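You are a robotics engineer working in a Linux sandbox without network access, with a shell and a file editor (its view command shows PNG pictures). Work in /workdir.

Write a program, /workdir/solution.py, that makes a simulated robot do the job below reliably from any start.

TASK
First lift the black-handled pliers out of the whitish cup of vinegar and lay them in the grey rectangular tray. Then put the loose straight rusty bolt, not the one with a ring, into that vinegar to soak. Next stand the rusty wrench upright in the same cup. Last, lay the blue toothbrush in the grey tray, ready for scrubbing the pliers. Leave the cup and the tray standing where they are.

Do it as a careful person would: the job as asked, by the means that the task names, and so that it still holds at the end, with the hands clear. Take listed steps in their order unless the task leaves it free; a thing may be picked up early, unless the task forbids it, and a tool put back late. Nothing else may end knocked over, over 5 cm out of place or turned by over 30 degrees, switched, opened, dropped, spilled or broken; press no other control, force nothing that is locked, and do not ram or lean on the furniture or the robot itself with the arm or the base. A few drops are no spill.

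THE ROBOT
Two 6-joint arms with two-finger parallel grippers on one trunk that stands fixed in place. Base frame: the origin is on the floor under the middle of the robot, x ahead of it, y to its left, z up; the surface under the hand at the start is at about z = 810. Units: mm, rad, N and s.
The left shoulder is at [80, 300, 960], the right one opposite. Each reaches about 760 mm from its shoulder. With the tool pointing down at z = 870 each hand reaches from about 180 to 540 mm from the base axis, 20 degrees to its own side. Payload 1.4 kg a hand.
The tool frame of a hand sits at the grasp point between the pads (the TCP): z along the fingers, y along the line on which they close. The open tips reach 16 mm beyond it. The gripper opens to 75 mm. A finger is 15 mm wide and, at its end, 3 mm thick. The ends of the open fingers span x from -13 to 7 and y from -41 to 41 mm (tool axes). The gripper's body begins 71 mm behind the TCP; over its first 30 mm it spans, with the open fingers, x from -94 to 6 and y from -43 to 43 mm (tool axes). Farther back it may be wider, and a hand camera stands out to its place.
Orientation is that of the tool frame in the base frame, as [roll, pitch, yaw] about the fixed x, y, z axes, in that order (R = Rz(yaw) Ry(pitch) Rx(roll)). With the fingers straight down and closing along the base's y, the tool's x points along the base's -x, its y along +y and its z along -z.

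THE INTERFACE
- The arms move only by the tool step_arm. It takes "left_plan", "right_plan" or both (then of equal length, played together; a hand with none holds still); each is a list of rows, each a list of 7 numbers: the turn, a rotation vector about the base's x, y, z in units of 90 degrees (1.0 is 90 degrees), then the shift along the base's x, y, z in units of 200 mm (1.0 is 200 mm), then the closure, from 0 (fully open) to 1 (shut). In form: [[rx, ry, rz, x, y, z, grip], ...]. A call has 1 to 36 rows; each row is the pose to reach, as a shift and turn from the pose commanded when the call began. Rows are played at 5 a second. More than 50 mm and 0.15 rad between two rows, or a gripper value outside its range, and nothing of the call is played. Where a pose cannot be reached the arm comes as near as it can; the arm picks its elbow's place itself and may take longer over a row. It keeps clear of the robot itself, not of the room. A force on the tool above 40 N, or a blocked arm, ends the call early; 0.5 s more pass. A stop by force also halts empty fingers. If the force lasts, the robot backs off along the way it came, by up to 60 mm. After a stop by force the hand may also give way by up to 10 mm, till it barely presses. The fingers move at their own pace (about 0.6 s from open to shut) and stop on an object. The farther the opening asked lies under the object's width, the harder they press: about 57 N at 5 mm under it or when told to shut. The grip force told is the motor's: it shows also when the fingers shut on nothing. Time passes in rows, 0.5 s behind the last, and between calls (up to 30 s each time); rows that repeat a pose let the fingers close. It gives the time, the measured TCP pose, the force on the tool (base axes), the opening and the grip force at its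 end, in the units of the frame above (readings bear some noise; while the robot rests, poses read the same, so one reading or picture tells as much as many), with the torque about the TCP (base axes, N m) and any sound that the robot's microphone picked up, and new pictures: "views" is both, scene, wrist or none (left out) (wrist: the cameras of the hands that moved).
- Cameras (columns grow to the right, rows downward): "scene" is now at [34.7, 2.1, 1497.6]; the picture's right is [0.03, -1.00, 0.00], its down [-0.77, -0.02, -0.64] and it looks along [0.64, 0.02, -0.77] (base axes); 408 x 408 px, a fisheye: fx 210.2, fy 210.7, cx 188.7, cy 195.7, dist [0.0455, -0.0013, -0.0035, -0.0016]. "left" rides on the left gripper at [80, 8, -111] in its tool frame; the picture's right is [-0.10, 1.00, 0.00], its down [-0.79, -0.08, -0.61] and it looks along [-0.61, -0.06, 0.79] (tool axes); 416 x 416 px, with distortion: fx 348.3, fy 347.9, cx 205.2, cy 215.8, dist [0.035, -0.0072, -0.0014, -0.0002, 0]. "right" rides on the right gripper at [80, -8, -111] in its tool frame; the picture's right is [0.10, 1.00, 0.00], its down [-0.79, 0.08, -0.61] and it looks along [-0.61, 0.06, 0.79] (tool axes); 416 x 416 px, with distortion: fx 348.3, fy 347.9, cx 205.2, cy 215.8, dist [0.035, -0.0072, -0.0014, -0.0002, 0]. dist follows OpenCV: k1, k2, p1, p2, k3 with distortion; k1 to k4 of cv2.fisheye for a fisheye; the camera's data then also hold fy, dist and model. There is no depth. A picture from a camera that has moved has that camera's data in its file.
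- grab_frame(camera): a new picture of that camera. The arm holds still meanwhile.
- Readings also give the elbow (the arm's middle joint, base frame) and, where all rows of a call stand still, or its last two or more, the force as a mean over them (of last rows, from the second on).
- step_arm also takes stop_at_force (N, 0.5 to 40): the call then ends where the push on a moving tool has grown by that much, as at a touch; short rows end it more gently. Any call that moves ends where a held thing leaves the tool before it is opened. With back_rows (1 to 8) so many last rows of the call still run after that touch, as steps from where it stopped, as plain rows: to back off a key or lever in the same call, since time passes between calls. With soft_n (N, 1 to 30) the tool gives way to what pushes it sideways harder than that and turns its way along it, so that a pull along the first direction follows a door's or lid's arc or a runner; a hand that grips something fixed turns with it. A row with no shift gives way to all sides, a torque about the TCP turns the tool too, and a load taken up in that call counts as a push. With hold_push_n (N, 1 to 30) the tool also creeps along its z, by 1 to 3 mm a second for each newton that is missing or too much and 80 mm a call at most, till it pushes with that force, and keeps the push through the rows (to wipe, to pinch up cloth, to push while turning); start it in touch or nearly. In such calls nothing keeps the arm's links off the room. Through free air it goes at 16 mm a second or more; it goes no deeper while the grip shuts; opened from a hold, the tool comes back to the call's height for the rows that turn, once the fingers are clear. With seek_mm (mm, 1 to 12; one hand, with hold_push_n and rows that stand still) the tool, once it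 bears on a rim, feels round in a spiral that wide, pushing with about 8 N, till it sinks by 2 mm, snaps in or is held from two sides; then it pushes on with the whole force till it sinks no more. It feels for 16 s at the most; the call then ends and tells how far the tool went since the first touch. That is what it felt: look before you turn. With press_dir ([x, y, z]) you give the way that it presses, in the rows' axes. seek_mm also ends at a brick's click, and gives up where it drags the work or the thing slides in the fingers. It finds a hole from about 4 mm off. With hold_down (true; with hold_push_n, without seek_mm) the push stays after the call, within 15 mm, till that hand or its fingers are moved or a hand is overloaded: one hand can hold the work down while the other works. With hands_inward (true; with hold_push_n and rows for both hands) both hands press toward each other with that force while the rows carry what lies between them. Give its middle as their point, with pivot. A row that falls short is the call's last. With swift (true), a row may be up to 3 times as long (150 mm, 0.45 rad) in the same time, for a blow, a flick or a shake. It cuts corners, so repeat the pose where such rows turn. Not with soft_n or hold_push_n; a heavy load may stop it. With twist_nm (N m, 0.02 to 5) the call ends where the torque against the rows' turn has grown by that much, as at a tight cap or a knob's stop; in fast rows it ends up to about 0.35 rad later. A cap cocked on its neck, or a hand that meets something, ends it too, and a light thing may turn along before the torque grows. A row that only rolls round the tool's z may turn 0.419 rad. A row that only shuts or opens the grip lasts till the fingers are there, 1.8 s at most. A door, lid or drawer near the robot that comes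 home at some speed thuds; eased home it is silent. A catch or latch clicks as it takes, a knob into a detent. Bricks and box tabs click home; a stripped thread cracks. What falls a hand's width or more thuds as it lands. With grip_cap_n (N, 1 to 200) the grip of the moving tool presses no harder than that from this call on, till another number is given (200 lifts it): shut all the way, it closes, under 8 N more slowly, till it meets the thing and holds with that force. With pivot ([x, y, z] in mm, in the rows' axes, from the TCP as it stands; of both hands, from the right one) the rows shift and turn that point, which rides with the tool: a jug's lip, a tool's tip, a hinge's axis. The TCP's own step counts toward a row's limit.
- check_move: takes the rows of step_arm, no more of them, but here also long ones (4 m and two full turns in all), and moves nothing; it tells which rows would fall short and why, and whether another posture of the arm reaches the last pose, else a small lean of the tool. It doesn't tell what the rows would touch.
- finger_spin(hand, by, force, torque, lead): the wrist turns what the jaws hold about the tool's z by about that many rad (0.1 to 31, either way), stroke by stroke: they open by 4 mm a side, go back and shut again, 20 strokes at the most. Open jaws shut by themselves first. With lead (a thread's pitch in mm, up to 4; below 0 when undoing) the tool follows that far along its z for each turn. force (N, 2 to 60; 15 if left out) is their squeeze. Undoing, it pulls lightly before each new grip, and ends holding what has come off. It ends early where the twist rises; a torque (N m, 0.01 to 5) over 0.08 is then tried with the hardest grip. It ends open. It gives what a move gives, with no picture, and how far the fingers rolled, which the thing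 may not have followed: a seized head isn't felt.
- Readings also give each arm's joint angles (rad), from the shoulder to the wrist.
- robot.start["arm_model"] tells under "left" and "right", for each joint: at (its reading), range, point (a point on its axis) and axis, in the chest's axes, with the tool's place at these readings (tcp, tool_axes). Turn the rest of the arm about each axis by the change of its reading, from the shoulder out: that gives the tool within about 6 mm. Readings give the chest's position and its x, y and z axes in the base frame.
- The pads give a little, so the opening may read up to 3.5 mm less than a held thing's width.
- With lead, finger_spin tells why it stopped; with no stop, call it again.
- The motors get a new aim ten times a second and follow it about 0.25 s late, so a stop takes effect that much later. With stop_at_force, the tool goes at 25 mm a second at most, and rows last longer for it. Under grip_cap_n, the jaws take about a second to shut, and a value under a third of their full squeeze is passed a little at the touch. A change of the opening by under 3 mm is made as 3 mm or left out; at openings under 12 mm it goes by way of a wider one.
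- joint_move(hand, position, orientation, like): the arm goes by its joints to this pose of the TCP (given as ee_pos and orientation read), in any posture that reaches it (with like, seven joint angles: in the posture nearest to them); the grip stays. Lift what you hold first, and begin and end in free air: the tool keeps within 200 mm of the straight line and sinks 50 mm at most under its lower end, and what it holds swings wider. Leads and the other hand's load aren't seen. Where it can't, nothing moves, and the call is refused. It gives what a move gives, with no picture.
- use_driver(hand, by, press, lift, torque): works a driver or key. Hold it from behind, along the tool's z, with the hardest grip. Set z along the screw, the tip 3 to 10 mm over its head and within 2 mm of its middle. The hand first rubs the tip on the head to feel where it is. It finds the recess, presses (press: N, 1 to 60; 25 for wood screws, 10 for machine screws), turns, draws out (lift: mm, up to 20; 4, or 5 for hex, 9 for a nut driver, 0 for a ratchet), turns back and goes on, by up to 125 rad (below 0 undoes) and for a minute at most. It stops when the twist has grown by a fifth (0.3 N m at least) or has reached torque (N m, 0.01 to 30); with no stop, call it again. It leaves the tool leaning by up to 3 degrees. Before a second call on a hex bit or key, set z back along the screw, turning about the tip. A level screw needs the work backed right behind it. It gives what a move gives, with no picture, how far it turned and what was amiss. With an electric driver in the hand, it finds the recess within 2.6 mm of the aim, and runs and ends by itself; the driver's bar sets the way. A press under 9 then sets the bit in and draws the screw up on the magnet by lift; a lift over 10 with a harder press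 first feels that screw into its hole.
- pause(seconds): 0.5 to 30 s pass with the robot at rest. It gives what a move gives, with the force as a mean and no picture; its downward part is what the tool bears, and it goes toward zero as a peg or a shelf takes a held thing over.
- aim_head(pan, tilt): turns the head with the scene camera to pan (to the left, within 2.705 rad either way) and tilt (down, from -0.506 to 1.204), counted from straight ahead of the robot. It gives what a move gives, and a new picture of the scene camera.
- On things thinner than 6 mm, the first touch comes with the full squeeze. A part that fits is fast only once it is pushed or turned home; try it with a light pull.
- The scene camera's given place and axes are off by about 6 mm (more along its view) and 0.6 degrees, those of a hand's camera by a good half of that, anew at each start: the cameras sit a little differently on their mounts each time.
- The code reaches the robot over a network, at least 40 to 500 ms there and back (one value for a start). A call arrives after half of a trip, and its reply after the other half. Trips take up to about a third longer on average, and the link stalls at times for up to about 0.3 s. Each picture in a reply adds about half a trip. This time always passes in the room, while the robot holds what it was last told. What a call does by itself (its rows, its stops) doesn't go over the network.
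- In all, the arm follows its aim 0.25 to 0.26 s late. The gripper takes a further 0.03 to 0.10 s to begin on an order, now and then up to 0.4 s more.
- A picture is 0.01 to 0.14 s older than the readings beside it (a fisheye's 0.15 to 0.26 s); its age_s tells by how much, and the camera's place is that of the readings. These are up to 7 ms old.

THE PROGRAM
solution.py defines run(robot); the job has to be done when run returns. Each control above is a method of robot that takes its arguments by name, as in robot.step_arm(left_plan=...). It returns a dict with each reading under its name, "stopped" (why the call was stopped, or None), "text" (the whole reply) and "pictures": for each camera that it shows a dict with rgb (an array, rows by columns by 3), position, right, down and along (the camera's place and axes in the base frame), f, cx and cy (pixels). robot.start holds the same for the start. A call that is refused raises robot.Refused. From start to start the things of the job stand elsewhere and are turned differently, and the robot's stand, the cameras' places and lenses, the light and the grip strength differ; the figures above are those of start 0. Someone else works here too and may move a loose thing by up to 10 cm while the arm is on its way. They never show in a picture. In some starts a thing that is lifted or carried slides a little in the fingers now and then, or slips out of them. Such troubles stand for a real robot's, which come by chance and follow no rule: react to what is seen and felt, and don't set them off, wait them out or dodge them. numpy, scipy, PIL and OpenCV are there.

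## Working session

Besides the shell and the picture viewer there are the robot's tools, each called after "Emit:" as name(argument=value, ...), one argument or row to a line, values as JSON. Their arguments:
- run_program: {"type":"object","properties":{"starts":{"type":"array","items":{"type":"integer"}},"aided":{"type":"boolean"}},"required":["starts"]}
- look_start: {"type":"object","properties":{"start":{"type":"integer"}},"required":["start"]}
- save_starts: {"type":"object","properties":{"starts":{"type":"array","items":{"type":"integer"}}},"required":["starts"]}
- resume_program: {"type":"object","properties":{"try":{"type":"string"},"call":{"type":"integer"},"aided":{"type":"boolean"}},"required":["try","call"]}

Start 0 reads:
clock: 0.0
left_ee_pos: [398.5, 301.4, 886.9]
left_orientation: [3.138, 0.011, 3.14]
left_contact_force: [1.3, 0.0, 0.0]
left_wrist_torque: [0.03, -0.03, -0.01]
left_opening: 75.0
left_grasp_force: 0.1
left_joint angles: [-0.002, 0.461, 0.0, 1.627, 1.044, 1.574, -0.003]
left_elbow: [196.9, 299.9, 1196.0]
right_ee_pos: [397.0, -301.1, 884.5]
right_orientation: [3.137, 0.0, 3.142]
right_contact_force: [-0.1, -0.2, 0.4]
right_wrist_torque: [0.01, -0.03, 0.02]
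right_opening: 75.0
right_grasp_force: 0.0
right_joint angles: [-0.005, 0.466, 0.0, 1.63, 1.044, 1.566, -0.005]
right_elbow: [198.9, -300.8, 1196.0]
chest position: [0.1, 0.0, 960.1]
chest axes: [[1.0, 0.0, 0.0], [0.0, 1.0, 0.0], [0.0, 0.0, 1.0]]
head pan, tilt: [0.026, 0.874]
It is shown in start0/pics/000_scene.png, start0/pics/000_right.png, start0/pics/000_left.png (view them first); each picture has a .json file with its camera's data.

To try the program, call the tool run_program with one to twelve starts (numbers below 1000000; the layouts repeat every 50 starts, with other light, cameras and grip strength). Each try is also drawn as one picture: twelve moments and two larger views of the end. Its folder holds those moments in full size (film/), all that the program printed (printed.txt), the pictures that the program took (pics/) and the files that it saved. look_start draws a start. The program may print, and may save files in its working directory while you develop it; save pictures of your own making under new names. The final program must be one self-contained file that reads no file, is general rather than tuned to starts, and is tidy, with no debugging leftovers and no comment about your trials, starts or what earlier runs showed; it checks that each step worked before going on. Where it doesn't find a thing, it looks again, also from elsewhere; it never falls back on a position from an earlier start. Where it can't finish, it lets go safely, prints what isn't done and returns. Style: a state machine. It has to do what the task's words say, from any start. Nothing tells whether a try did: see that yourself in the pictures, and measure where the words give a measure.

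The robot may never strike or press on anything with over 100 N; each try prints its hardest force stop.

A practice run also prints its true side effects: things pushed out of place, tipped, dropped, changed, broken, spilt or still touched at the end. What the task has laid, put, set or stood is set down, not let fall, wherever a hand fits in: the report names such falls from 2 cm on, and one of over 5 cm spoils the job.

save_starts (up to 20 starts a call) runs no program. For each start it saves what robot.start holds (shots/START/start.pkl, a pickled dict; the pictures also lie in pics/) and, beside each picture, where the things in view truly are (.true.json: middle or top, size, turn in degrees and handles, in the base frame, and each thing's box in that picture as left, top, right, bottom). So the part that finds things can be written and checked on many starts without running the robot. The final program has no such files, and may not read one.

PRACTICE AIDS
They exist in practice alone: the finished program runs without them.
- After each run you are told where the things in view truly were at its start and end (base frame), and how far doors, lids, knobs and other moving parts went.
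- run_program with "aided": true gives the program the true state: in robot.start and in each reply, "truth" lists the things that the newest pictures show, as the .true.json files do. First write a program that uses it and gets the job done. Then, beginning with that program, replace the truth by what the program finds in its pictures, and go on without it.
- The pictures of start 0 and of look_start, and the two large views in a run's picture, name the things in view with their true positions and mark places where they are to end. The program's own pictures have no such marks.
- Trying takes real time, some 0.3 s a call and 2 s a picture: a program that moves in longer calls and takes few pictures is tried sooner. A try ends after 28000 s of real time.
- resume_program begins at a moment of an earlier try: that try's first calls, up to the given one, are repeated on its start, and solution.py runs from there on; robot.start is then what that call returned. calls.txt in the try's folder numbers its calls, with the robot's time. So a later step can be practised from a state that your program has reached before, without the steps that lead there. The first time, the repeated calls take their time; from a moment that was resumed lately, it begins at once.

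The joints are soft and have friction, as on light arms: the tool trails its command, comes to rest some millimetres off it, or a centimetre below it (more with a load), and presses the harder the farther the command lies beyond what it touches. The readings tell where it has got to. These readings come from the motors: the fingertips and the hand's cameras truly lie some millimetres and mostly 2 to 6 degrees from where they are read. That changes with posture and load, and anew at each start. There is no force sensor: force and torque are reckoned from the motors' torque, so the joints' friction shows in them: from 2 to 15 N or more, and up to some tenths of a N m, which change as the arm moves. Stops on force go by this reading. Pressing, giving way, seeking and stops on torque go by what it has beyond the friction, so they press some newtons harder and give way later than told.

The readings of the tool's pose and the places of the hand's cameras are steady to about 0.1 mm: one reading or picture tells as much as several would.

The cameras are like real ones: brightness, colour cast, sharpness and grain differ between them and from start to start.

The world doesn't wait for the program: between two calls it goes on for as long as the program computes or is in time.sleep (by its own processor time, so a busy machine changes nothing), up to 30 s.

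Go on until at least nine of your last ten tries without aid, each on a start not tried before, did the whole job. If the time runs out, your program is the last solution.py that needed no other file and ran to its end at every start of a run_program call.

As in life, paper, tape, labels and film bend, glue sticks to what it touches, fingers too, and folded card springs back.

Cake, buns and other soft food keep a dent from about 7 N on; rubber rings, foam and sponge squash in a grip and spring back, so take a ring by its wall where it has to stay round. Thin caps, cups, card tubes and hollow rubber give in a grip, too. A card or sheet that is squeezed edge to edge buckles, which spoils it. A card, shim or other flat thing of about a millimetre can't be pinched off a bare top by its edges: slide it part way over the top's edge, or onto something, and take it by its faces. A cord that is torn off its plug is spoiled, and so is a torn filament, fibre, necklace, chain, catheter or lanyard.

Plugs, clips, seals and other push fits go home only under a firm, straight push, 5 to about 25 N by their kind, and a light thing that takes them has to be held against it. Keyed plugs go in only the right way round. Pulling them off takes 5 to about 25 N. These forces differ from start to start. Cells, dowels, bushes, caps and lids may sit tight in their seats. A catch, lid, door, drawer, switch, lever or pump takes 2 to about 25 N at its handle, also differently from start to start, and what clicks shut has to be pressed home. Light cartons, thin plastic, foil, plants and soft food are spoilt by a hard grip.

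```bash
cd /workdir; ls -laR . | head -50; cat start0/pics/*.json; nproc; free -g; python3 -c "import cv2, numpy, scipy, sys; print(cv2.__version__, numpy.__version__, scipy.__version__, sys.version)"; pip list 2>/dev/null
```

```text
.:
total 16
drwxr-xr-x  4 agent agent 4096 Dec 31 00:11 .
drwxr-xr-x 22 root  root  4096 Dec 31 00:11 ..
drwxr-xr-x  2 agent agent 4096 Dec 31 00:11 pics
drwxr-xr-x  3 agent agent 4096 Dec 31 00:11 start0

./pics:
total 8
drwxr-xr-x 2 agent agent 4096 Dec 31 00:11 .
drwxr-xr-x 4 agent agent 4096 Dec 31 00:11 ..

./start0:
total 12
drwxr-xr-x 3 agent agent 4096 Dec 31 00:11 .
drwxr-xr-x 4 agent agent 4096 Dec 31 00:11 ..
drwxr-xr-x 2 agent agent 4096 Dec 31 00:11 pics

./start0/pics:
total 652
drwxr-xr-x 2 agent agent   4096 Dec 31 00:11 .
drwxr-xr-x 3 agent agent   4096 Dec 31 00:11 ..
-rw-r--r-- 1 agent agent    274 Jan  1  1970 000_left.json
-rw-r--r-- 1 agent agent 206918 Jan  1  1970 000_left.png
-rw-r--r-- 1 agent agent    274 Jan  1  1970 000_right.json
-rw-r--r-- 1 agent agent 195632 Jan  1  1970 000_right.png
-rw-r--r-- 1 agent agent    270 Jan  1  1970 000_scene.json
-rw-r--r-- 1 agent agent 238208 Jan  1  1970 000_scene.png
{"position": [317.1, 308.9, 996.6], "right": [0.0992, 0.995, 0.0078], "down": [0.7806, -0.0826, 0.6195], "along": [0.6172, -0.0554, -0.7849], "f": 348.3, "cx": 205.2, "cy": 215.8, "fy": 347.9, "dist": [0.035, -0.0072, -0.0014, -0.0002, 0], "model": "radial", "age_s": 0.028}{"position": [316.4, -309.1, 995.3], "right": [-0.0983, 0.9952, 0.0086], "down": [0.7865, 0.0724, 0.6134], "along": [0.6098, 0.067, -0.7897], "f": 348.3, "cx": 205.2, "cy": 215.8, "fy": 347.9, "dist": [0.035, -0.0072, -0.0014, -0.0002, 0], "model": "radial", "age_s": 0.034}{"position": [34.7, 2.1, 1497.6], "right": [0.0262, -0.9997, 0.0], "down":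 [-0.7664, -0.0201, -0.642], "along": [0.6418, 0.0168, -0.7667], "f": 210.2, "cx": 188.7, "cy": 195.7, "fy": 210.7, "dist": [0.0455, -0.0013, -0.0035, -0.0016], "model": "fisheye", "age_s": 0.237}2
               total        used        free      shared  buff/cache   available
Mem:               3           0           3           0           0           3
Swap:              0           0           0
4.12.0 2.3.5 1.16.1 3.13.15 (main, Aug  5 2026, 12:25:43) [GCC 15.3.0]
```

View /workdir/start0/pics/000_scene.png

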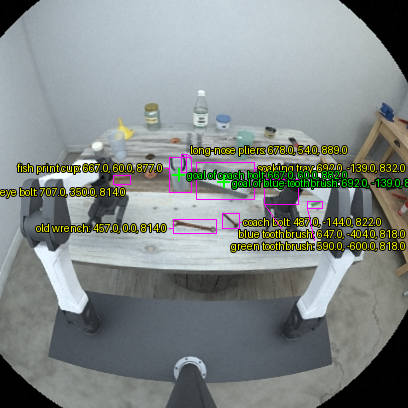

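View /workdir/start0/pics/000_right.png

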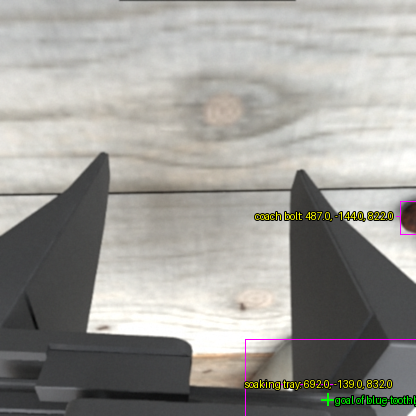

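View /workdir/start0/pics/000_left.png

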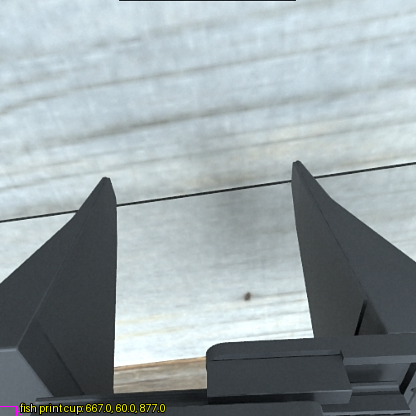

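Emit:
save_starts(
  starts=[0,1,2,3,4,5,6,7,8,9,10,11,12,13,14,15,16,17,18,19],
)

```text
shots/0: start.pkl, pics/000_scene.true.json, pics/000_right.true.json, pics/000_left.true.json
shots/1: start.pkl, pics/000_scene.true.json, pics/000_right.true.json, pics/000_left.true.json
shots/2: start.pkl, pics/000_scene.true.json, pics/000_right.true.json, pics/000_left.true.json
shots/3: start.pkl, pics/000_scene.true.json, pics/000_right.true.json, pics/000_left.true.json
shots/4: start.pkl, pics/000_scene.true.json, pics/000_right.true.json, pics/000_left.true.json
shots/5: start.pkl, pics/000_scene.true.json, pics/000_right.true.json, pics/000_left.true.json
shots/6: start.pkl, pics/000_scene.true.json, pics/000_right.true.json, pics/000_left.true.json
shots/7: start.pkl, pics/000_scene.true.json, pics/000_right.true.json, pics/000_left.true.json
shots/8: start.pkl, pics/000_scene.true.json, pics/000_right.true.json, pics/000_left.true.json
shots/9: start.pkl, pics/000_scene.true.json, pics/000_right.true.json, pics/000_left.true.json
shots/10: start.pkl, pics/000_scene.true.json, pics/000_right.true.json, pics/000_left.true.json
shots/11: start.pkl, pics/000_scene.true.json, pics/000_right.true.json, pics/000_left.true.json
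shots/12: start.pkl, pics/000_scene.true.json, pics/000_right.true.json, pics/000_left.true.json
shots/13: start.pkl, pics/000_scene.true.json, pics/000_right.true.json, pics/000_left.true.json
shots/14: start.pkl, pics/000_scene.true.json, pics/000_right.true.json, pics/000_left.true.json
shots/15: start.pkl, pics/000_scene.true.json, pics/000_right.true.json, pics/000_left.true.json
shots/16: start.pkl, pics/000_scene.true.json, pics/000_right.true.json, pics/000_left.true.json
shots/17: start.pkl, pics/000_scene.true.json, pics/000_right.true.json, pics/000_left.true.json
shots/18: start.pkl, pics/000_scene.true.json, pics/000_right.true.json, pics/000_left.true.json
shots/19: start.pkl, pics/000_scene.true.json, pics/000_right.true.json, pics/000_left.true.json
```

```bash
cd /workdir; ls -la shots/0 shots/0/pics; cat shots/0/pics/000_scene.true.json; echo; python3 -c "
import pickle
d=pickle.load(open('shots/0/start.pkl','rb'))
for k,v in d.items():
    if k=='pictures':
        for c,p in v.items(): print(c,{kk:(vv if kk!='rgb' else vv.shape) for kk,vv in p.items()})
    else: print(repr(k),repr(v))
"
```

```text
shots/0:
total 1520
drwxr-xr-x  3 agent agent    4096 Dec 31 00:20 .
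drwxr-xr-x 22 agent agent    4096 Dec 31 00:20 ..
drwxr-xr-x  2 agent agent    4096 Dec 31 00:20 pics
-rw-r--r--  1 agent agent 1542782 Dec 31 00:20 start.pkl

shots/0/pics:
total 680
drwxr-xr-x 2 agent agent   4096 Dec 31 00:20 .
drwxr-xr-x 3 agent agent   4096 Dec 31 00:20 ..
-rw-r--r-- 1 agent agent    274 Jan  1  1970 000_left.json
-rw-r--r-- 1 agent agent 218371 Jan  1  1970 000_left.png
-rw-r--r-- 1 agent agent   1307 Jan  1  1970 000_left.true.json
-rw-r--r-- 1 agent agent    274 Jan  1  1970 000_right.json
-rw-r--r-- 1 agent agent 201600 Jan  1  1970 000_right.png
-rw-r--r-- 1 agent agent   1337 Jan  1  1970 000_right.true.json
-rw-r--r-- 1 agent agent    270 Jan  1  1970 000_scene.json
-rw-r--r-- 1 agent agent 235287 Jan  1  1970 000_scene.png
-rw-r--r-- 1 agent agent   1511 Jan  1  1970 000_scene.true.json
{"time_s": 0.0, "things": [{"name": "long-nose pliers", "centre": [678.0, 54.0, 889.0], "size": [161.0, 49.0, 11.0], "yaw": -155.0, "tilt": 70, "foot_top_z": [811.0, 967.0], "box": [181, 154, 186, 172]}, {"name": "soaking tray", "centre": [692.0, -139.0, 832.0], "size": [240.0, 130.0, 45.0], "yaw": 69.0, "tilt": 0, "foot_top_z": [810.0, 855.0], "box": [196, 162, 254, 199]}, {"name": "coach bolt", "centre": [487.0, -144.0, 822.0], "size": [85.0, 24.0, 24.0], "yaw": 37.0, "tilt": 0, "foot_top_z": [810.0, 834.0], "box": [222, 213, 239, 228]}, {"name": "fish print cup", "centre": [667.0, 60.0, 877.0], "size": [91.0, 91.0, 134.0], "yaw": -90.0, "tilt": 0, "foot_top_z": [810.0, 944.0], "box": [169, 157, 191, 192]}, {"name": "old wrench", "centre": [457.0, 0.0, 814.0], "size": [174.0, 30.0, 9.0], "yaw": 79.0, "tilt": 1, "foot_top_z": [808.0, 819.0], "handles": [[458.0, 1.0, 814.0]], "box": [173, 219, 216, 233]}, {"name": "blue toothbrush", "centre": [647.0, -404.0,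 818.0], "size": [190.0, 15.0, 17.0], "yaw": 46.0, "tilt": 0, "foot_top_z": [810.0, 827.0], "handles": [[621.0, -431.0, 814.0]], "box": [264, 179, 298, 204]}, {"name": "eye bolt", "centre": [707.0, 350.0, 814.0], "size": [85.0, 32.0, 8.0], "yaw": -60.0, "tilt": 0, "foot_top_z": [810.0, 818.0], "box": [113, 175, 130, 184]}, {"name": "green toothbrush", "centre": [590.0, -600.0, 818.0], "size": [190.0, 15.0, 17.0], "yaw": -70.0, "tilt": 0, "foot_top_z": [810.0, 827.0], "handles": [[577.0, -564.0, 814.0]], "box": [307, 201, 322, 208]}]}
'stopped' None
'text' 'clock: 0.0\nleft_ee_pos: [398.5, 301.4, 886.9]\nleft_orientation: [3.138, 0.011, 3.14]\nleft_contact_force: [1.3, 0.0, 0.0]\nleft_wrist_torque: [0.03, -0.03, -0.01]\nleft_opening: 75.0\nleft_grasp_force: 0.1\nleft_joint angles: [-0.002, 0.461, 0.0, 1.627, 1.044, 1.574, -0.003]\nleft_elbow: [196.9, 299.9, 1196.0]\nright_ee_pos: [397.0, -301.1, 884.5]\nright_orientation: [3.137, 0.0, 3.142]\nright_contact_force: [-0.1, -0.2, 0.4]\nright_wrist_torque: [0.01, -0.03, 0.02]\nright_opening: 75.0\nright_grasp_force: 0.0\nright_joint angles: [-0.005, 0.466, 0.0, 1.63, 1.044, 1.566, -0.005]\nright_elbow: [198.9, -300.8, 1196.0]\nchest position: [0.1, 0.0, 960.1]\nchest axes: [[1.0, 0.0, 0.0], [0.0, 1.0, 0.0], [0.0, 0.0, 1.0]]\nhead pan, tilt: [0.026, 0.874]'
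'clock' 0.0
'left_ee_pos' [398.5, 301.4, 886.9]
'left_orientation' [3.138, 0.011, 3.14]
'left_contact_force' [1.3, 0.0, 0.0]
'left_wrist_torque' [0.03, -0.03, -0.01]
'left_opening' 75.0
'left_grasp_force' 0.1
'left_joint angles' [-0.002, 0.461, 0.0, 1.627, 1.044, 1.574, -0.003]
'left_elbow' [196.9, 299.9, 1196.0]
'right_ee_pos' [397.0, -301.1, 884.5]
'right_orientation' [3.137, 0.0, 3.142]
'right_contact_force' [-0.1, -0.2, 0.4]
'right_wrist_torque' [0.01, -0.03, 0.02]
'right_opening' 75.0
'right_grasp_force' 0.0
'right_joint angles' [-0.005, 0.466, 0.0, 1.63, 1.044, 1.566, -0.005]
'right_elbow' [198.9, -300.8, 1196.0]
'chest position' [0.1, 0.0, 960.1]
'chest axes' [[1.0, 0.0, 0.0], [0.0, 1.0, 0.0], [0.0, 0.0, 1.0]]
'head pan, tilt' [0.026, 0.874]
scene {'position': array([  34.7,    2.1, 1497.6]), 'right': array([ 0.0262, -0.9997,  0.    ]), 'down': array([-0.7664, -0.0201, -0.642 ]), 'along': array([ 0.6418,  0.0168, -0.7667]), 'f': 210.2, 'cx': 188.7, 'cy': 195.7, 'fy': 210.7, 'dist': array([ 0.0455, -0.0013, -0.0035, -0.0016]), 'model': 'fisheye', 'age_s': 0.237, 'rgb': (408, 408, 3)}
right {'position': array([ 316.4, -309.1,  995.3]), 'right': array([-0.0983,  0.9952,  0.0086]), 'down': array([0.7865, 0.0724, 0.6134]), 'along': array([ 0.6098,  0.067 , -0.7897]), 'f': 348.3, 'cx': 205.2, 'cy': 215.8, 'fy': 347.9, 'dist': array([ 0.035 , -0.0072, -0.0014, -0.0002,  0.    ]), 'model': 'radial', 'age_s': 0.034, 'rgb': (416, 416, 3)}
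left {'position': array([317.1, 308.9, 996.6]), 'right': array([0.0992, 0.995 , 0.0078]), 'down': array([ 0.7806, -0.0826,  0.6195]), 'along': array([ 0.6172, -0.0554, -0.7849]), 'f': 348.3, 'cx': 205.2, 'cy': 215.8, 'fy': 347.9, 'dist': array([ 0.035 , -0.0072, -0.0014, -0.0002,  0.    ]), 'model': 'radial', 'age_s': 0.028, 'rgb': (416, 416, 3)}
'arm_model' {'left': {'at': [-0.00175, 0.46094, 0.0, 1.6263, 1.04423, 1.57481, -0.00367], 'range': [[-2.58309, 3.01942], [-1.53589, 2.05949], [0.0, 0.0], [0.03491, 3.05433], [-1.53589, 1.53589], [0.03491, 3.10669], [-2.05949, 2.05949]], 'point': [[60.0, 300.0, -40.9], [80.0, 300.0, 0.0], [80.0, 300.0, 0.0], [197.4, 300.2, 236.5], [440.1, 300.7, 167.7], [480.3, 300.8, 94.1], [441.2, 300.8, 58.4]], 'axis': [[0.0, 0.0, -1.0], [-0.0018, 1.0, 0.0], [0.0, 0.0, 0.0], [-0.0018, 1.0, 0.0], [-0.0018, 1.0, 0.0], [0.9999, 0.0018, 0.0102], [-0.0102, -0.0041, 0.9999]], 'slides': [False, False, False, False, False, False, False], 'tcp': [398.5, 301.4, -73.1], 'tool_axes': [[-0.9999, 0.0018, -0.0102], [0.0018, 1.0, 0.0041], [0.0102, 0.0041, -0.9999]]}, 'right': {'at': [-0.00489, 0.4667, 0.0, 1.62979, 1.04423, 1.56539, -0.00559], 'range': [[-2.58309, 3.01942], [-1.53589, 2.05949], [0.0, 0.0], [0.03491, 3.05433], [-1.53589, 1.53589], [0.03491, 3.10669], [-2.05949, 2.05949]], 'point': [[60.0, -300.0, -40.9], [80.0, -300.1, 0.0], [80.0, -300.1, 0.0], [198.8, -300.6, 235.8], [440.8, -301.8, 164.7], [480.4, -302.0, 90.7], [440.9, -301.7, 55.4]], 'axis': [[0.0, 0.0, 1.0], [0.0048, 1.0, 0.0], [0.0, 0.0, 0.0], [0.0048, 1.0, 0.0], [0.0048, 1.0, 0.0], [-1.0, 0.0048, -0.0008], [0.0008, 0.0054, -1.0]], 'slides': [False, False, False, False, False, False, False], 'tcp': [397.0, -301.0, -75.6], 'tool_axes': [[-1.0, -0.0007, -0.0008], [-0.0007, 1.0, 0.0054], [0.0008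, 0.0054, -1.0]]}}
```

```bash
cd /workdir; cat > /tmp/list.py <<'E'
import json,pickle,sys
for s in map(int,sys.argv[1:]):
    t=json.load(open(f'shots/{s}/pics/000_scene.true.json'))
    d=pickle.load(open(f'shots/{s}/start.pkl','rb'))
    print('--',s,d['left_ee_pos'],d['right_ee_pos'],d['chest position'],d['head pan, tilt'],d['pictures']['scene']['position'],d['pictures']['scene']['f'],d['pictures']['scene']['rgb'].shape,d['pictures']['left']['f'],d['pictures']['left']['rgb'].shape)
    for x in sorted(t['things'],key=lambda x:x['name']):
        print('   ',x['name'].ljust(20),x['centre'],x['size'],x['yaw'],x['tilt'],x['foot_top_z'],x.get('handles',''))
E
python3 /tmp/list.py $(seq 0 19)
python3 -c "
import cv2,numpy as np
for k in range(0,20,4):
    ims=[cv2.resize(cv2.imread(f'shots/{s}/pics/000_scene.png')[70:290,50:350],None,fx=3,fy=3,interpolation=cv2.INTER_CUBIC) for s in range(k,k+4)]
    cv2.imwrite(f'/tmp/m{k}.png',np.vstack([np.hstack(ims[:2]),np.hstack(ims[2:])]))
"
```

```text
-- 0 [398.5, 301.4, 886.9] [397.0, -301.1, 884.5] [0.1, 0.0, 960.1] [0.026, 0.874] [  34.7    2.1 1497.6] 210.2 (408, 408, 3) 348.3 (416, 416, 3)
    blue toothbrush      [647.0, -404.0, 818.0] [190.0, 15.0, 17.0] 46.0 0 [810.0, 827.0] [[621.0, -431.0, 814.0]]
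    coach bolt           [487.0, -144.0, 822.0] [85.0, 24.0, 24.0] 37.0 0 [810.0, 834.0] 
    eye bolt             [707.0, 350.0, 814.0] [85.0, 32.0, 8.0] -60.0 0 [810.0, 818.0] 
    fish print cup       [667.0, 60.0, 877.0] [91.0, 91.0, 134.0] -90.0 0 [810.0, 944.0] 
    green toothbrush     [590.0, -600.0, 818.0] [190.0, 15.0, 17.0] -70.0 0 [810.0, 827.0] [[577.0, -564.0, 814.0]]
    long-nose pliers     [678.0, 54.0, 889.0] [161.0, 49.0, 11.0] -155.0 70 [811.0, 967.0] 
    old wrench           [457.0, 0.0, 814.0] [174.0, 30.0, 9.0] 79.0 1 [808.0, 819.0] [[458.0, 1.0, 814.0]]
    soaking tray         [692.0, -139.0, 832.0] [240.0, 130.0, 45.0] 69.0 0 [810.0, 855.0] 
-- 1 [396.0, 297.8, 888.1] [396.9, -300.9, 884.5] [-0.0, 0.0, 959.9] [-0.014, 1.201] [ 1.2000e+01 -8.0000e-01  1.4747e+03] 210.2 (408, 408, 3) 348.3 (416, 416, 3)
    blue toothbrush      [529.0, -366.0, 818.0] [190.0, 15.0, 17.0] -153.0 0 [810.0, 827.0] [[563.0, -349.0, 814.0]]
    coach bolt           [495.0, -2.0, 822.0] [85.0, 24.0, 24.0] -173.0 0 [810.0, 834.0] 
    fish print cup       [612.0, 60.0, 877.0] [91.0, 91.0, 134.0] -90.0 0 [810.0, 944.0] 
    green toothbrush     [590.0, -600.0, 818.0] [190.0, 15.0, 17.0] -70.0 0 [810.0, 827.0] [[577.0, -564.0, 814.0]]
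    long-nose pliers     [623.0, 54.0, 889.0] [161.0, 49.0, 11.0] -155.0 70 [811.0, 967.0] 
    old wrench           [533.0, 209.0, 814.0] [174.0, 30.0, 9.0] -4.0 1 [808.0, 819.0] [[534.0, 208.0, 814.0]]
    plain cup            [832.0, 400.0, 877.0] [91.0, 91.0, 134.0] -90.0 0 [810.0, 944.0] Traceback (most recent call last):
  File "/tmp/list.py", line 7, in <module>
    print('   ',x['name'].ljust(20),x['centre'],x['size'],x['yaw'],x['tilt'],x['foot_top_z'],x.get('handles',''))
                                                ~^^^^^^^^
KeyError: 'size'
```

View /tmp/m0.png

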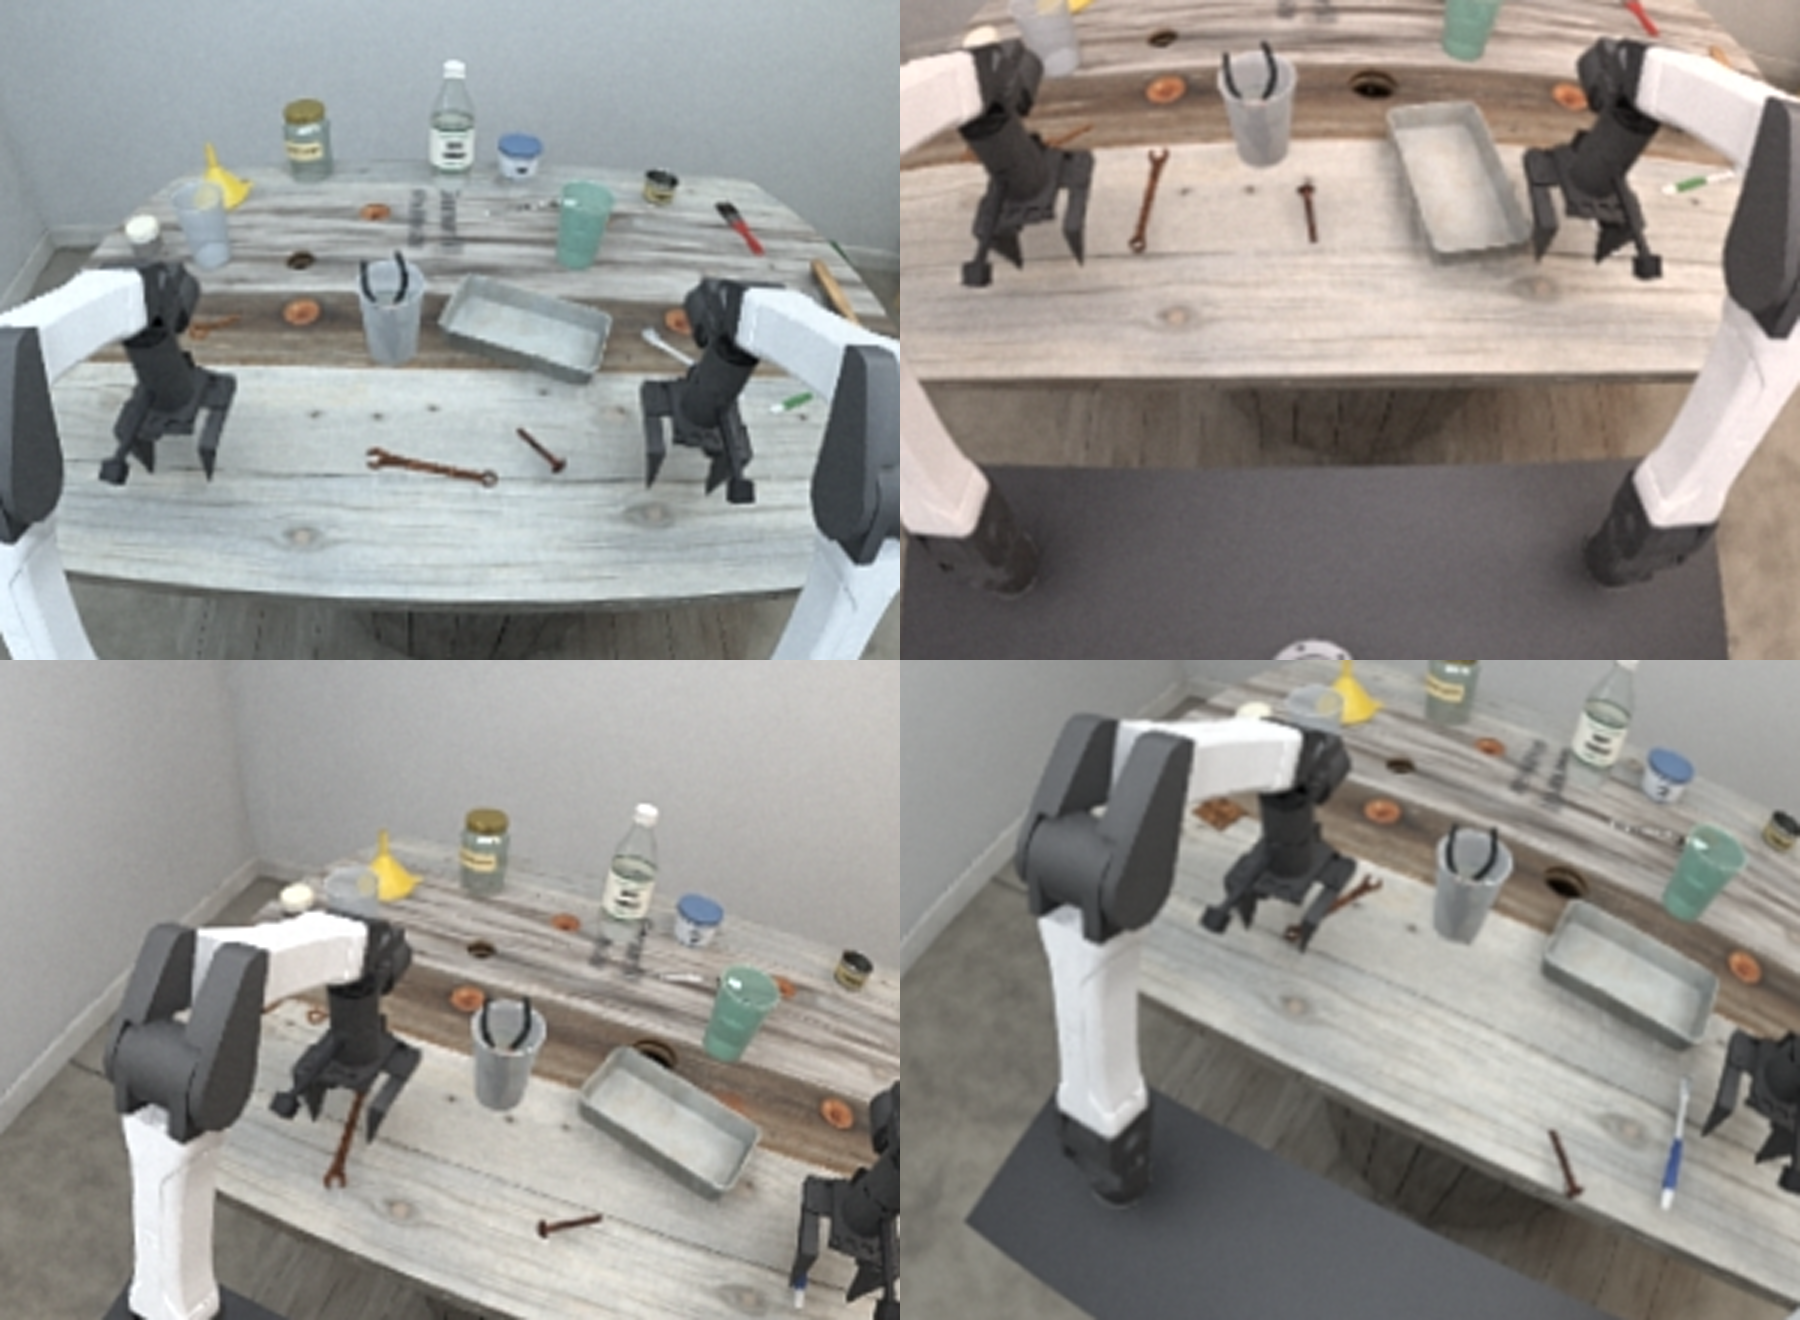

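```bash
cd /workdir; cat > /tmp/list.py <<'E'
import json,pickle,sys
for s in map(int,sys.argv[1:]):
    t=json.load(open(f'shots/{s}/pics/000_scene.true.json'))
    d=pickle.load(open(f'shots/{s}/start.pkl','rb'))
    print('--',s,d['left_ee_pos'],d['chest position'],d['head pan, tilt'],d['pictures']['scene']['position'],d['pictures']['scene']['f'],d['pictures']['left']['f'])
    for x in sorted(t['things'],key=lambda x:x['name']):
        if 'size' not in x: print('   ',x); continue
        print('   ',x['name'][:12].ljust(12),*[int(v) for v in x['centre']],'|',*[int(v) for v in x['size']],'|',x['yaw'],x['tilt'],*[int(v) for v in x['foot_top_z']])
E
python3 /tmp/list.py $(seq 1 19)
```

```text
-- 1 [396.0, 297.8, 888.1] [-0.0, 0.0, 959.9] [-0.014, 1.201] [ 1.2000e+01 -8.0000e-01  1.4747e+03] 210.2 348.3
    blue toothbr 529 -366 818 | 190 15 17 | -153.0 0 810 827
    coach bolt   495 -2 822 | 85 24 24 | -173.0 0 810 834
    fish print c 612 60 877 | 91 91 134 | -90.0 0 810 944
    green toothb 590 -600 818 | 190 15 17 | -70.0 0 810 827
    long-nose pl 623 54 889 | 161 49 11 | -155.0 70 811 967
    old wrench   533 209 814 | 174 30 9 | -4.0 1 808 819
    plain cup    832 400 877 | 91 91 134 | -90.0 0 810 944
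    {'name': 'pliers handle', 'centre': [614.0, 78.0, 893.0], 'handles': [[624.0, 97.0, 942.0]], 'moves': 'turns', 'axis': [-0.86, -0.39, 0.34], 'pivot': [607.0, 62.0, 858.0], 'now': -0.0, 'shut_open': [0.0, 42.0], 'box': [157, 87, 167, 106]}
    rinse cup    842 -250 877 | 91 91 134 | -60.0 0 810 944
    soaking tray 541 -190 832 | 240 130 45 | 10.0 0 810 855
-- 2 [398.7, 300.5, 885.4] [0.2, -0.0, 960.1] [0.41, 0.803] [  31.6   33.8 1503.5] 210.2 348.3
    blue toothbr 491 -304 818 | 190 15 17 | 0.0 0 810 827
    coach bolt   412 4 822 | 85 24 24 | -55.0 0 810 834
    fish print c 580 154 877 | 91 91 134 | -90.0 0 810 944
    green toothb 590 -550 818 | 190 15 17 | -70.0 0 810 827
    long-nose pl 591 148 889 | 161 49 11 | -155.0 70 811 967
    old wrench   429 315 814 | 174 30 9 | -167.0 1 808 819
    plain cup    800 494 877 | 91 91 134 | -90.0 0 810 944
    {'name': 'pliers handle', 'centre': [582.0, 172.0, 893.0], 'handles': [[592.0, 191.0, 942.0]], 'moves': 'turns', 'axis': [-0.86, -0.39, 0.34], 'pivot': [575.0, 156.0, 858.0], 'now': -0.0, 'shut_open': [0.0, 42.0], 'box': [210, 182, 215, 201]}
    rinse cup    810 -156 877 | 91 91 134 | -60.0 0 810 944
    soaking tray 602 -84 832 | 240 130 45 | 71.0 0 810 855
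-- 3 [394.1, 301.9, 890.7] [-0.1, -0.0, 959.9] [0.497, 1.063] [  14.2   32.6 1483.4] 210.2 348.3
    blue toothbr 408 -252 818 | 190 15 17 | 3.0 0 810 827
    coach bolt   313 -120 822 | 85 24 24 | 38.0 0 810 834
    dry leaf scr 727 275 811 | 8 19 3 | -90.0 0 810 813
    eye bolt     620 413 814 | 85 32 8 | -60.0 0 810 818
    fish print c 580 123 877 | 91 91 134 | -90.0 0 810 944
    green toothb 590 -500 818 | 190 15 17 | -70.0 0 810 827
    hinge        633 539 813 | 34 76 7 | -15.0 0 810 817
    long-nose pl 591 117 889 | 161 49 11 | -155.0 70 811 967
    old wrench   522 286 814 | 174 30 9 | -22.0 1 808 819
    plain cup    800 463 877 | 91 91 134 | -90.0 0 810 944
    {'name': 'pliers handle', 'centre': [582.0, 141.0, 893.0], 'handles': [[592.0, 160.0, 942.0]], 'moves': 'turns', 'axis': [-0.86, -0.39, 0.34], 'pivot': [575.0, 125.0, 858.0], 'now': -0.0, 'shut_open': [0.0, 42.0], 'box': [232, 124, 237, 144]}
    rinse cup    810 -187 877 | 91 91 134 | -60.0 0 810 944
    soaking tray 601 -127 832 | 240 130 45 | 85.0 0 810 855
-- 4 [397.1, 301.7, 887.1] [0.1, 0.0, 960.0] [0.051, 0.599] [  47.2    4.7 1521.6] 210.2 348.3
    blue toothbr 426 -134 818 | 190 15 17 | 114.0 0 810 827
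    coach bolt   414 90 822 | 85 24 24 | 41.0 0 810 834
    fish print c 616 160 877 | 91 91 134 | -90.0 0 810 944
    green toothb 590 -500 818 | 190 15 17 | -70.0 0 810 827
    long-nose pl 627 154 889 | 161 49 11 | -155.0 70 811 967
    old wrench   405 301 814 | 174 30 9 | -83.0 1 808 819
    {'name': 'pliers handle', 'centre': [618.0, 178.0, 893.0], 'handles': [[628.0, 197.0, 942.0]], 'moves': 'turns', 'axis': [-0.86, -0.39, 0.34], 'pivot': [611.0, 162.0, 858.0], 'now': -0.0, 'shut_open': [0.0, 42.0], 'box': [146, 225, 153, 242]}
    soaking tray 645 -172 832 | 240 130 45 | 78.0 0 810 855
-- 5 [396.8, 300.7, 885.7] [0.1, -0.1, 959.9] [-0.363, 0.667] [  38.9  -32.2 1515.3] 210.2 348.3
    blue toothbr 414 -389 818 | 190 15 17 | 158.0 0 810 827
    coach bolt   357 -110 822 | 85 24 24 | 174.0 0 810 834
    dry leaf scr 727 275 811 | 8 19 3 | -90.0 0 810 813
    eye bolt     620 375 814 | 85 32 8 | -60.0 0 810 818
    fish print c 580 85 877 | 91 91 134 | -90.0 0 810 944
    green toothb 590 -500 818 | 190 15 17 | -70.0 0 810 827
    long-nose pl 591 79 889 | 161 49 11 | -155.0 70 811 967
    old wrench   471 229 814 | 174 30 9 | 147.0 1 808 819
    plain cup    800 425 877 | 91 91 134 | -90.0 0 810 944
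    {'name': 'pliers handle', 'centre': [582.0, 103.0, 893.0], 'handles': [[592.0, 122.0, 942.0]], 'moves': 'turns', 'axis': [-0.86, -0.39, 0.34], 'pivot': [575.0, 87.0, 858.0], 'now': -0.0, 'shut_open': [0.0, 42.0], 'box': [96, 232, 109, 249]}
    rinse cup    810 -225 877 | 91 91 134 | -60.0 0 810 944
    soaking tray 606 -153 832 | 240 130 45 | 100.0 0 810 855
-- 6 [398.0, 299.7, 886.1] [0.0, -0.1, 960.1] [-0.23, 0.949] [  28.   -17.4 1491.6] 210.2 348.3
    blue toothbr 520 -328 818 | 190 15 17 | 47.0 0 810 827
    coach bolt   436 35 822 | 85 24 24 | -92.0 0 810 834
    fish print c 580 129 877 | 91 91 134 | -90.0 0 810 944
    green toothb 590 -600 818 | 190 15 17 | -70.0 0 810 827
    hinge        633 545 813 | 34 76 7 | -15.0 0 810 817
    long-nose pl 591 123 889 | 161 49 11 | -155.0 70 811 967
    old wrench   478 245 814 | 174 30 9 | -75.0 1 808 819
    plain cup    800 469 877 | 91 91 134 | -90.0 0 810 944
    {'name': 'pliers handle', 'centre': [582.0, 147.0, 893.0], 'handles': [[592.0, 166.0, 942.0]], 'moves': 'turns', 'axis': [-0.86, -0.39, 0.34], 'pivot': [575.0, 131.0, 858.0], 'now': -0.0, 'shut_open': [0.0, 42.0], 'box': [102, 163, 114, 181]}
    rinse cup    810 -181 877 | 91 91 134 | -60.0 0 810 944
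    soaking tray 651 -56 832 | 240 130 45 | -83.0 0 810 855
-- 7 [398.0, 298.0, 884.6] [-0.1, 0.0, 959.9] [-0.033, 1.14] [  16.8   -2.1 1478.4] 210.2 348.3
    blue toothbr 439 -339 818 | 190 15 17 | 58.0 0 810 827
    coach bolt   388 -85 822 | 85 24 24 | 62.0 0 810 834
    fish print c 580 118 877 | 91 91 134 | -90.0 0 810 944
    green toothb 590 -500 818 | 190 15 17 | -70.0 0 810 827
    hinge        633 534 813 | 34 76 7 | -15.0 0 810 817
    long-nose pl 591 112 889 | 161 49 11 | -155.0 70 811 967
    old wrench   422 107 814 | 174 30 9 | 129.0 1 808 819
    plain cup    800 458 877 | 91 91 134 | -90.0 0 810 944
    {'name': 'pliers handle', 'centre': [582.0, 136.0, 893.0], 'handles': [[592.0, 155.0, 942.0]], 'moves': 'turns', 'axis': [-0.86, -0.39, 0.34], 'pivot': [575.0, 120.0, 858.0], 'now': -0.0, 'shut_open': [0.0, 42.0], 'box': [137, 110, 149, 128]}
    rinse cup    810 -192 877 | 91 91 134 | -60.0 0 810 944
    soaking tray 628 -118 832 | 240 130 45 | -87.0 0 810 855
-- 8 [396.4, 300.8, 885.0] [0.1, -0.0, 960.0] [-0.01, 0.623] [ 4.6500e+01 -1.0000e+00  1.5194e+03] 210.2 348.3
    blue toothbr 399 -348 818 | 190 15 17 | 35.0 0 810 827
    coach bolt   496 -176 822 | 85 24 24 | -41.0 0 810 834
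    fish print c 630 130 877 | 91 91 134 | -90.0 0 810 944
    long-nose pl 641 124 889 | 161 49 11 | -155.0 70 811 967
    old wrench   543 309 814 | 174 30 9 | -5.0 1 808 819
    soaking tray 657 -87 832 | 240 130 45 | -69.0 0 810 855
-- 9 [394.7, 299.8, 889.7] [0.0, 0.1, 960.1] [0.496, 0.745] [  30.9   41.6 1508.3] 210.2 348.3
    blue toothbr 548 -186 818 | 190 15 17 | -82.0 0 810 827
    coach bolt   615 -43 822 | 85 24 24 | 27.0 0 810 834
    fish print c 630 207 877 | 91 91 134 | -90.0 0 810 944
    green toothb 640 -500 818 | 190 15 17 | -70.0 0 810 827
    long-nose pl 641 201 889 | 161 49 11 | -155.0 70 811 967
    old wrench   391 234 814 | 174 30 9 | 178.0 1 808 819Traceback (most recent call last):
  File "/tmp/list.py", line 8, in <module>
    print('   ',x['name'][:12].ljust(12),*[int(v) for v in x['centre']],'|',*[int(v) for v in x['size']],'|',x['yaw'],x['tilt'],*[int(v) for v in x['foot_top_z']])
                                                           ~^^^^^^^^^^
KeyError: 'centre'
```

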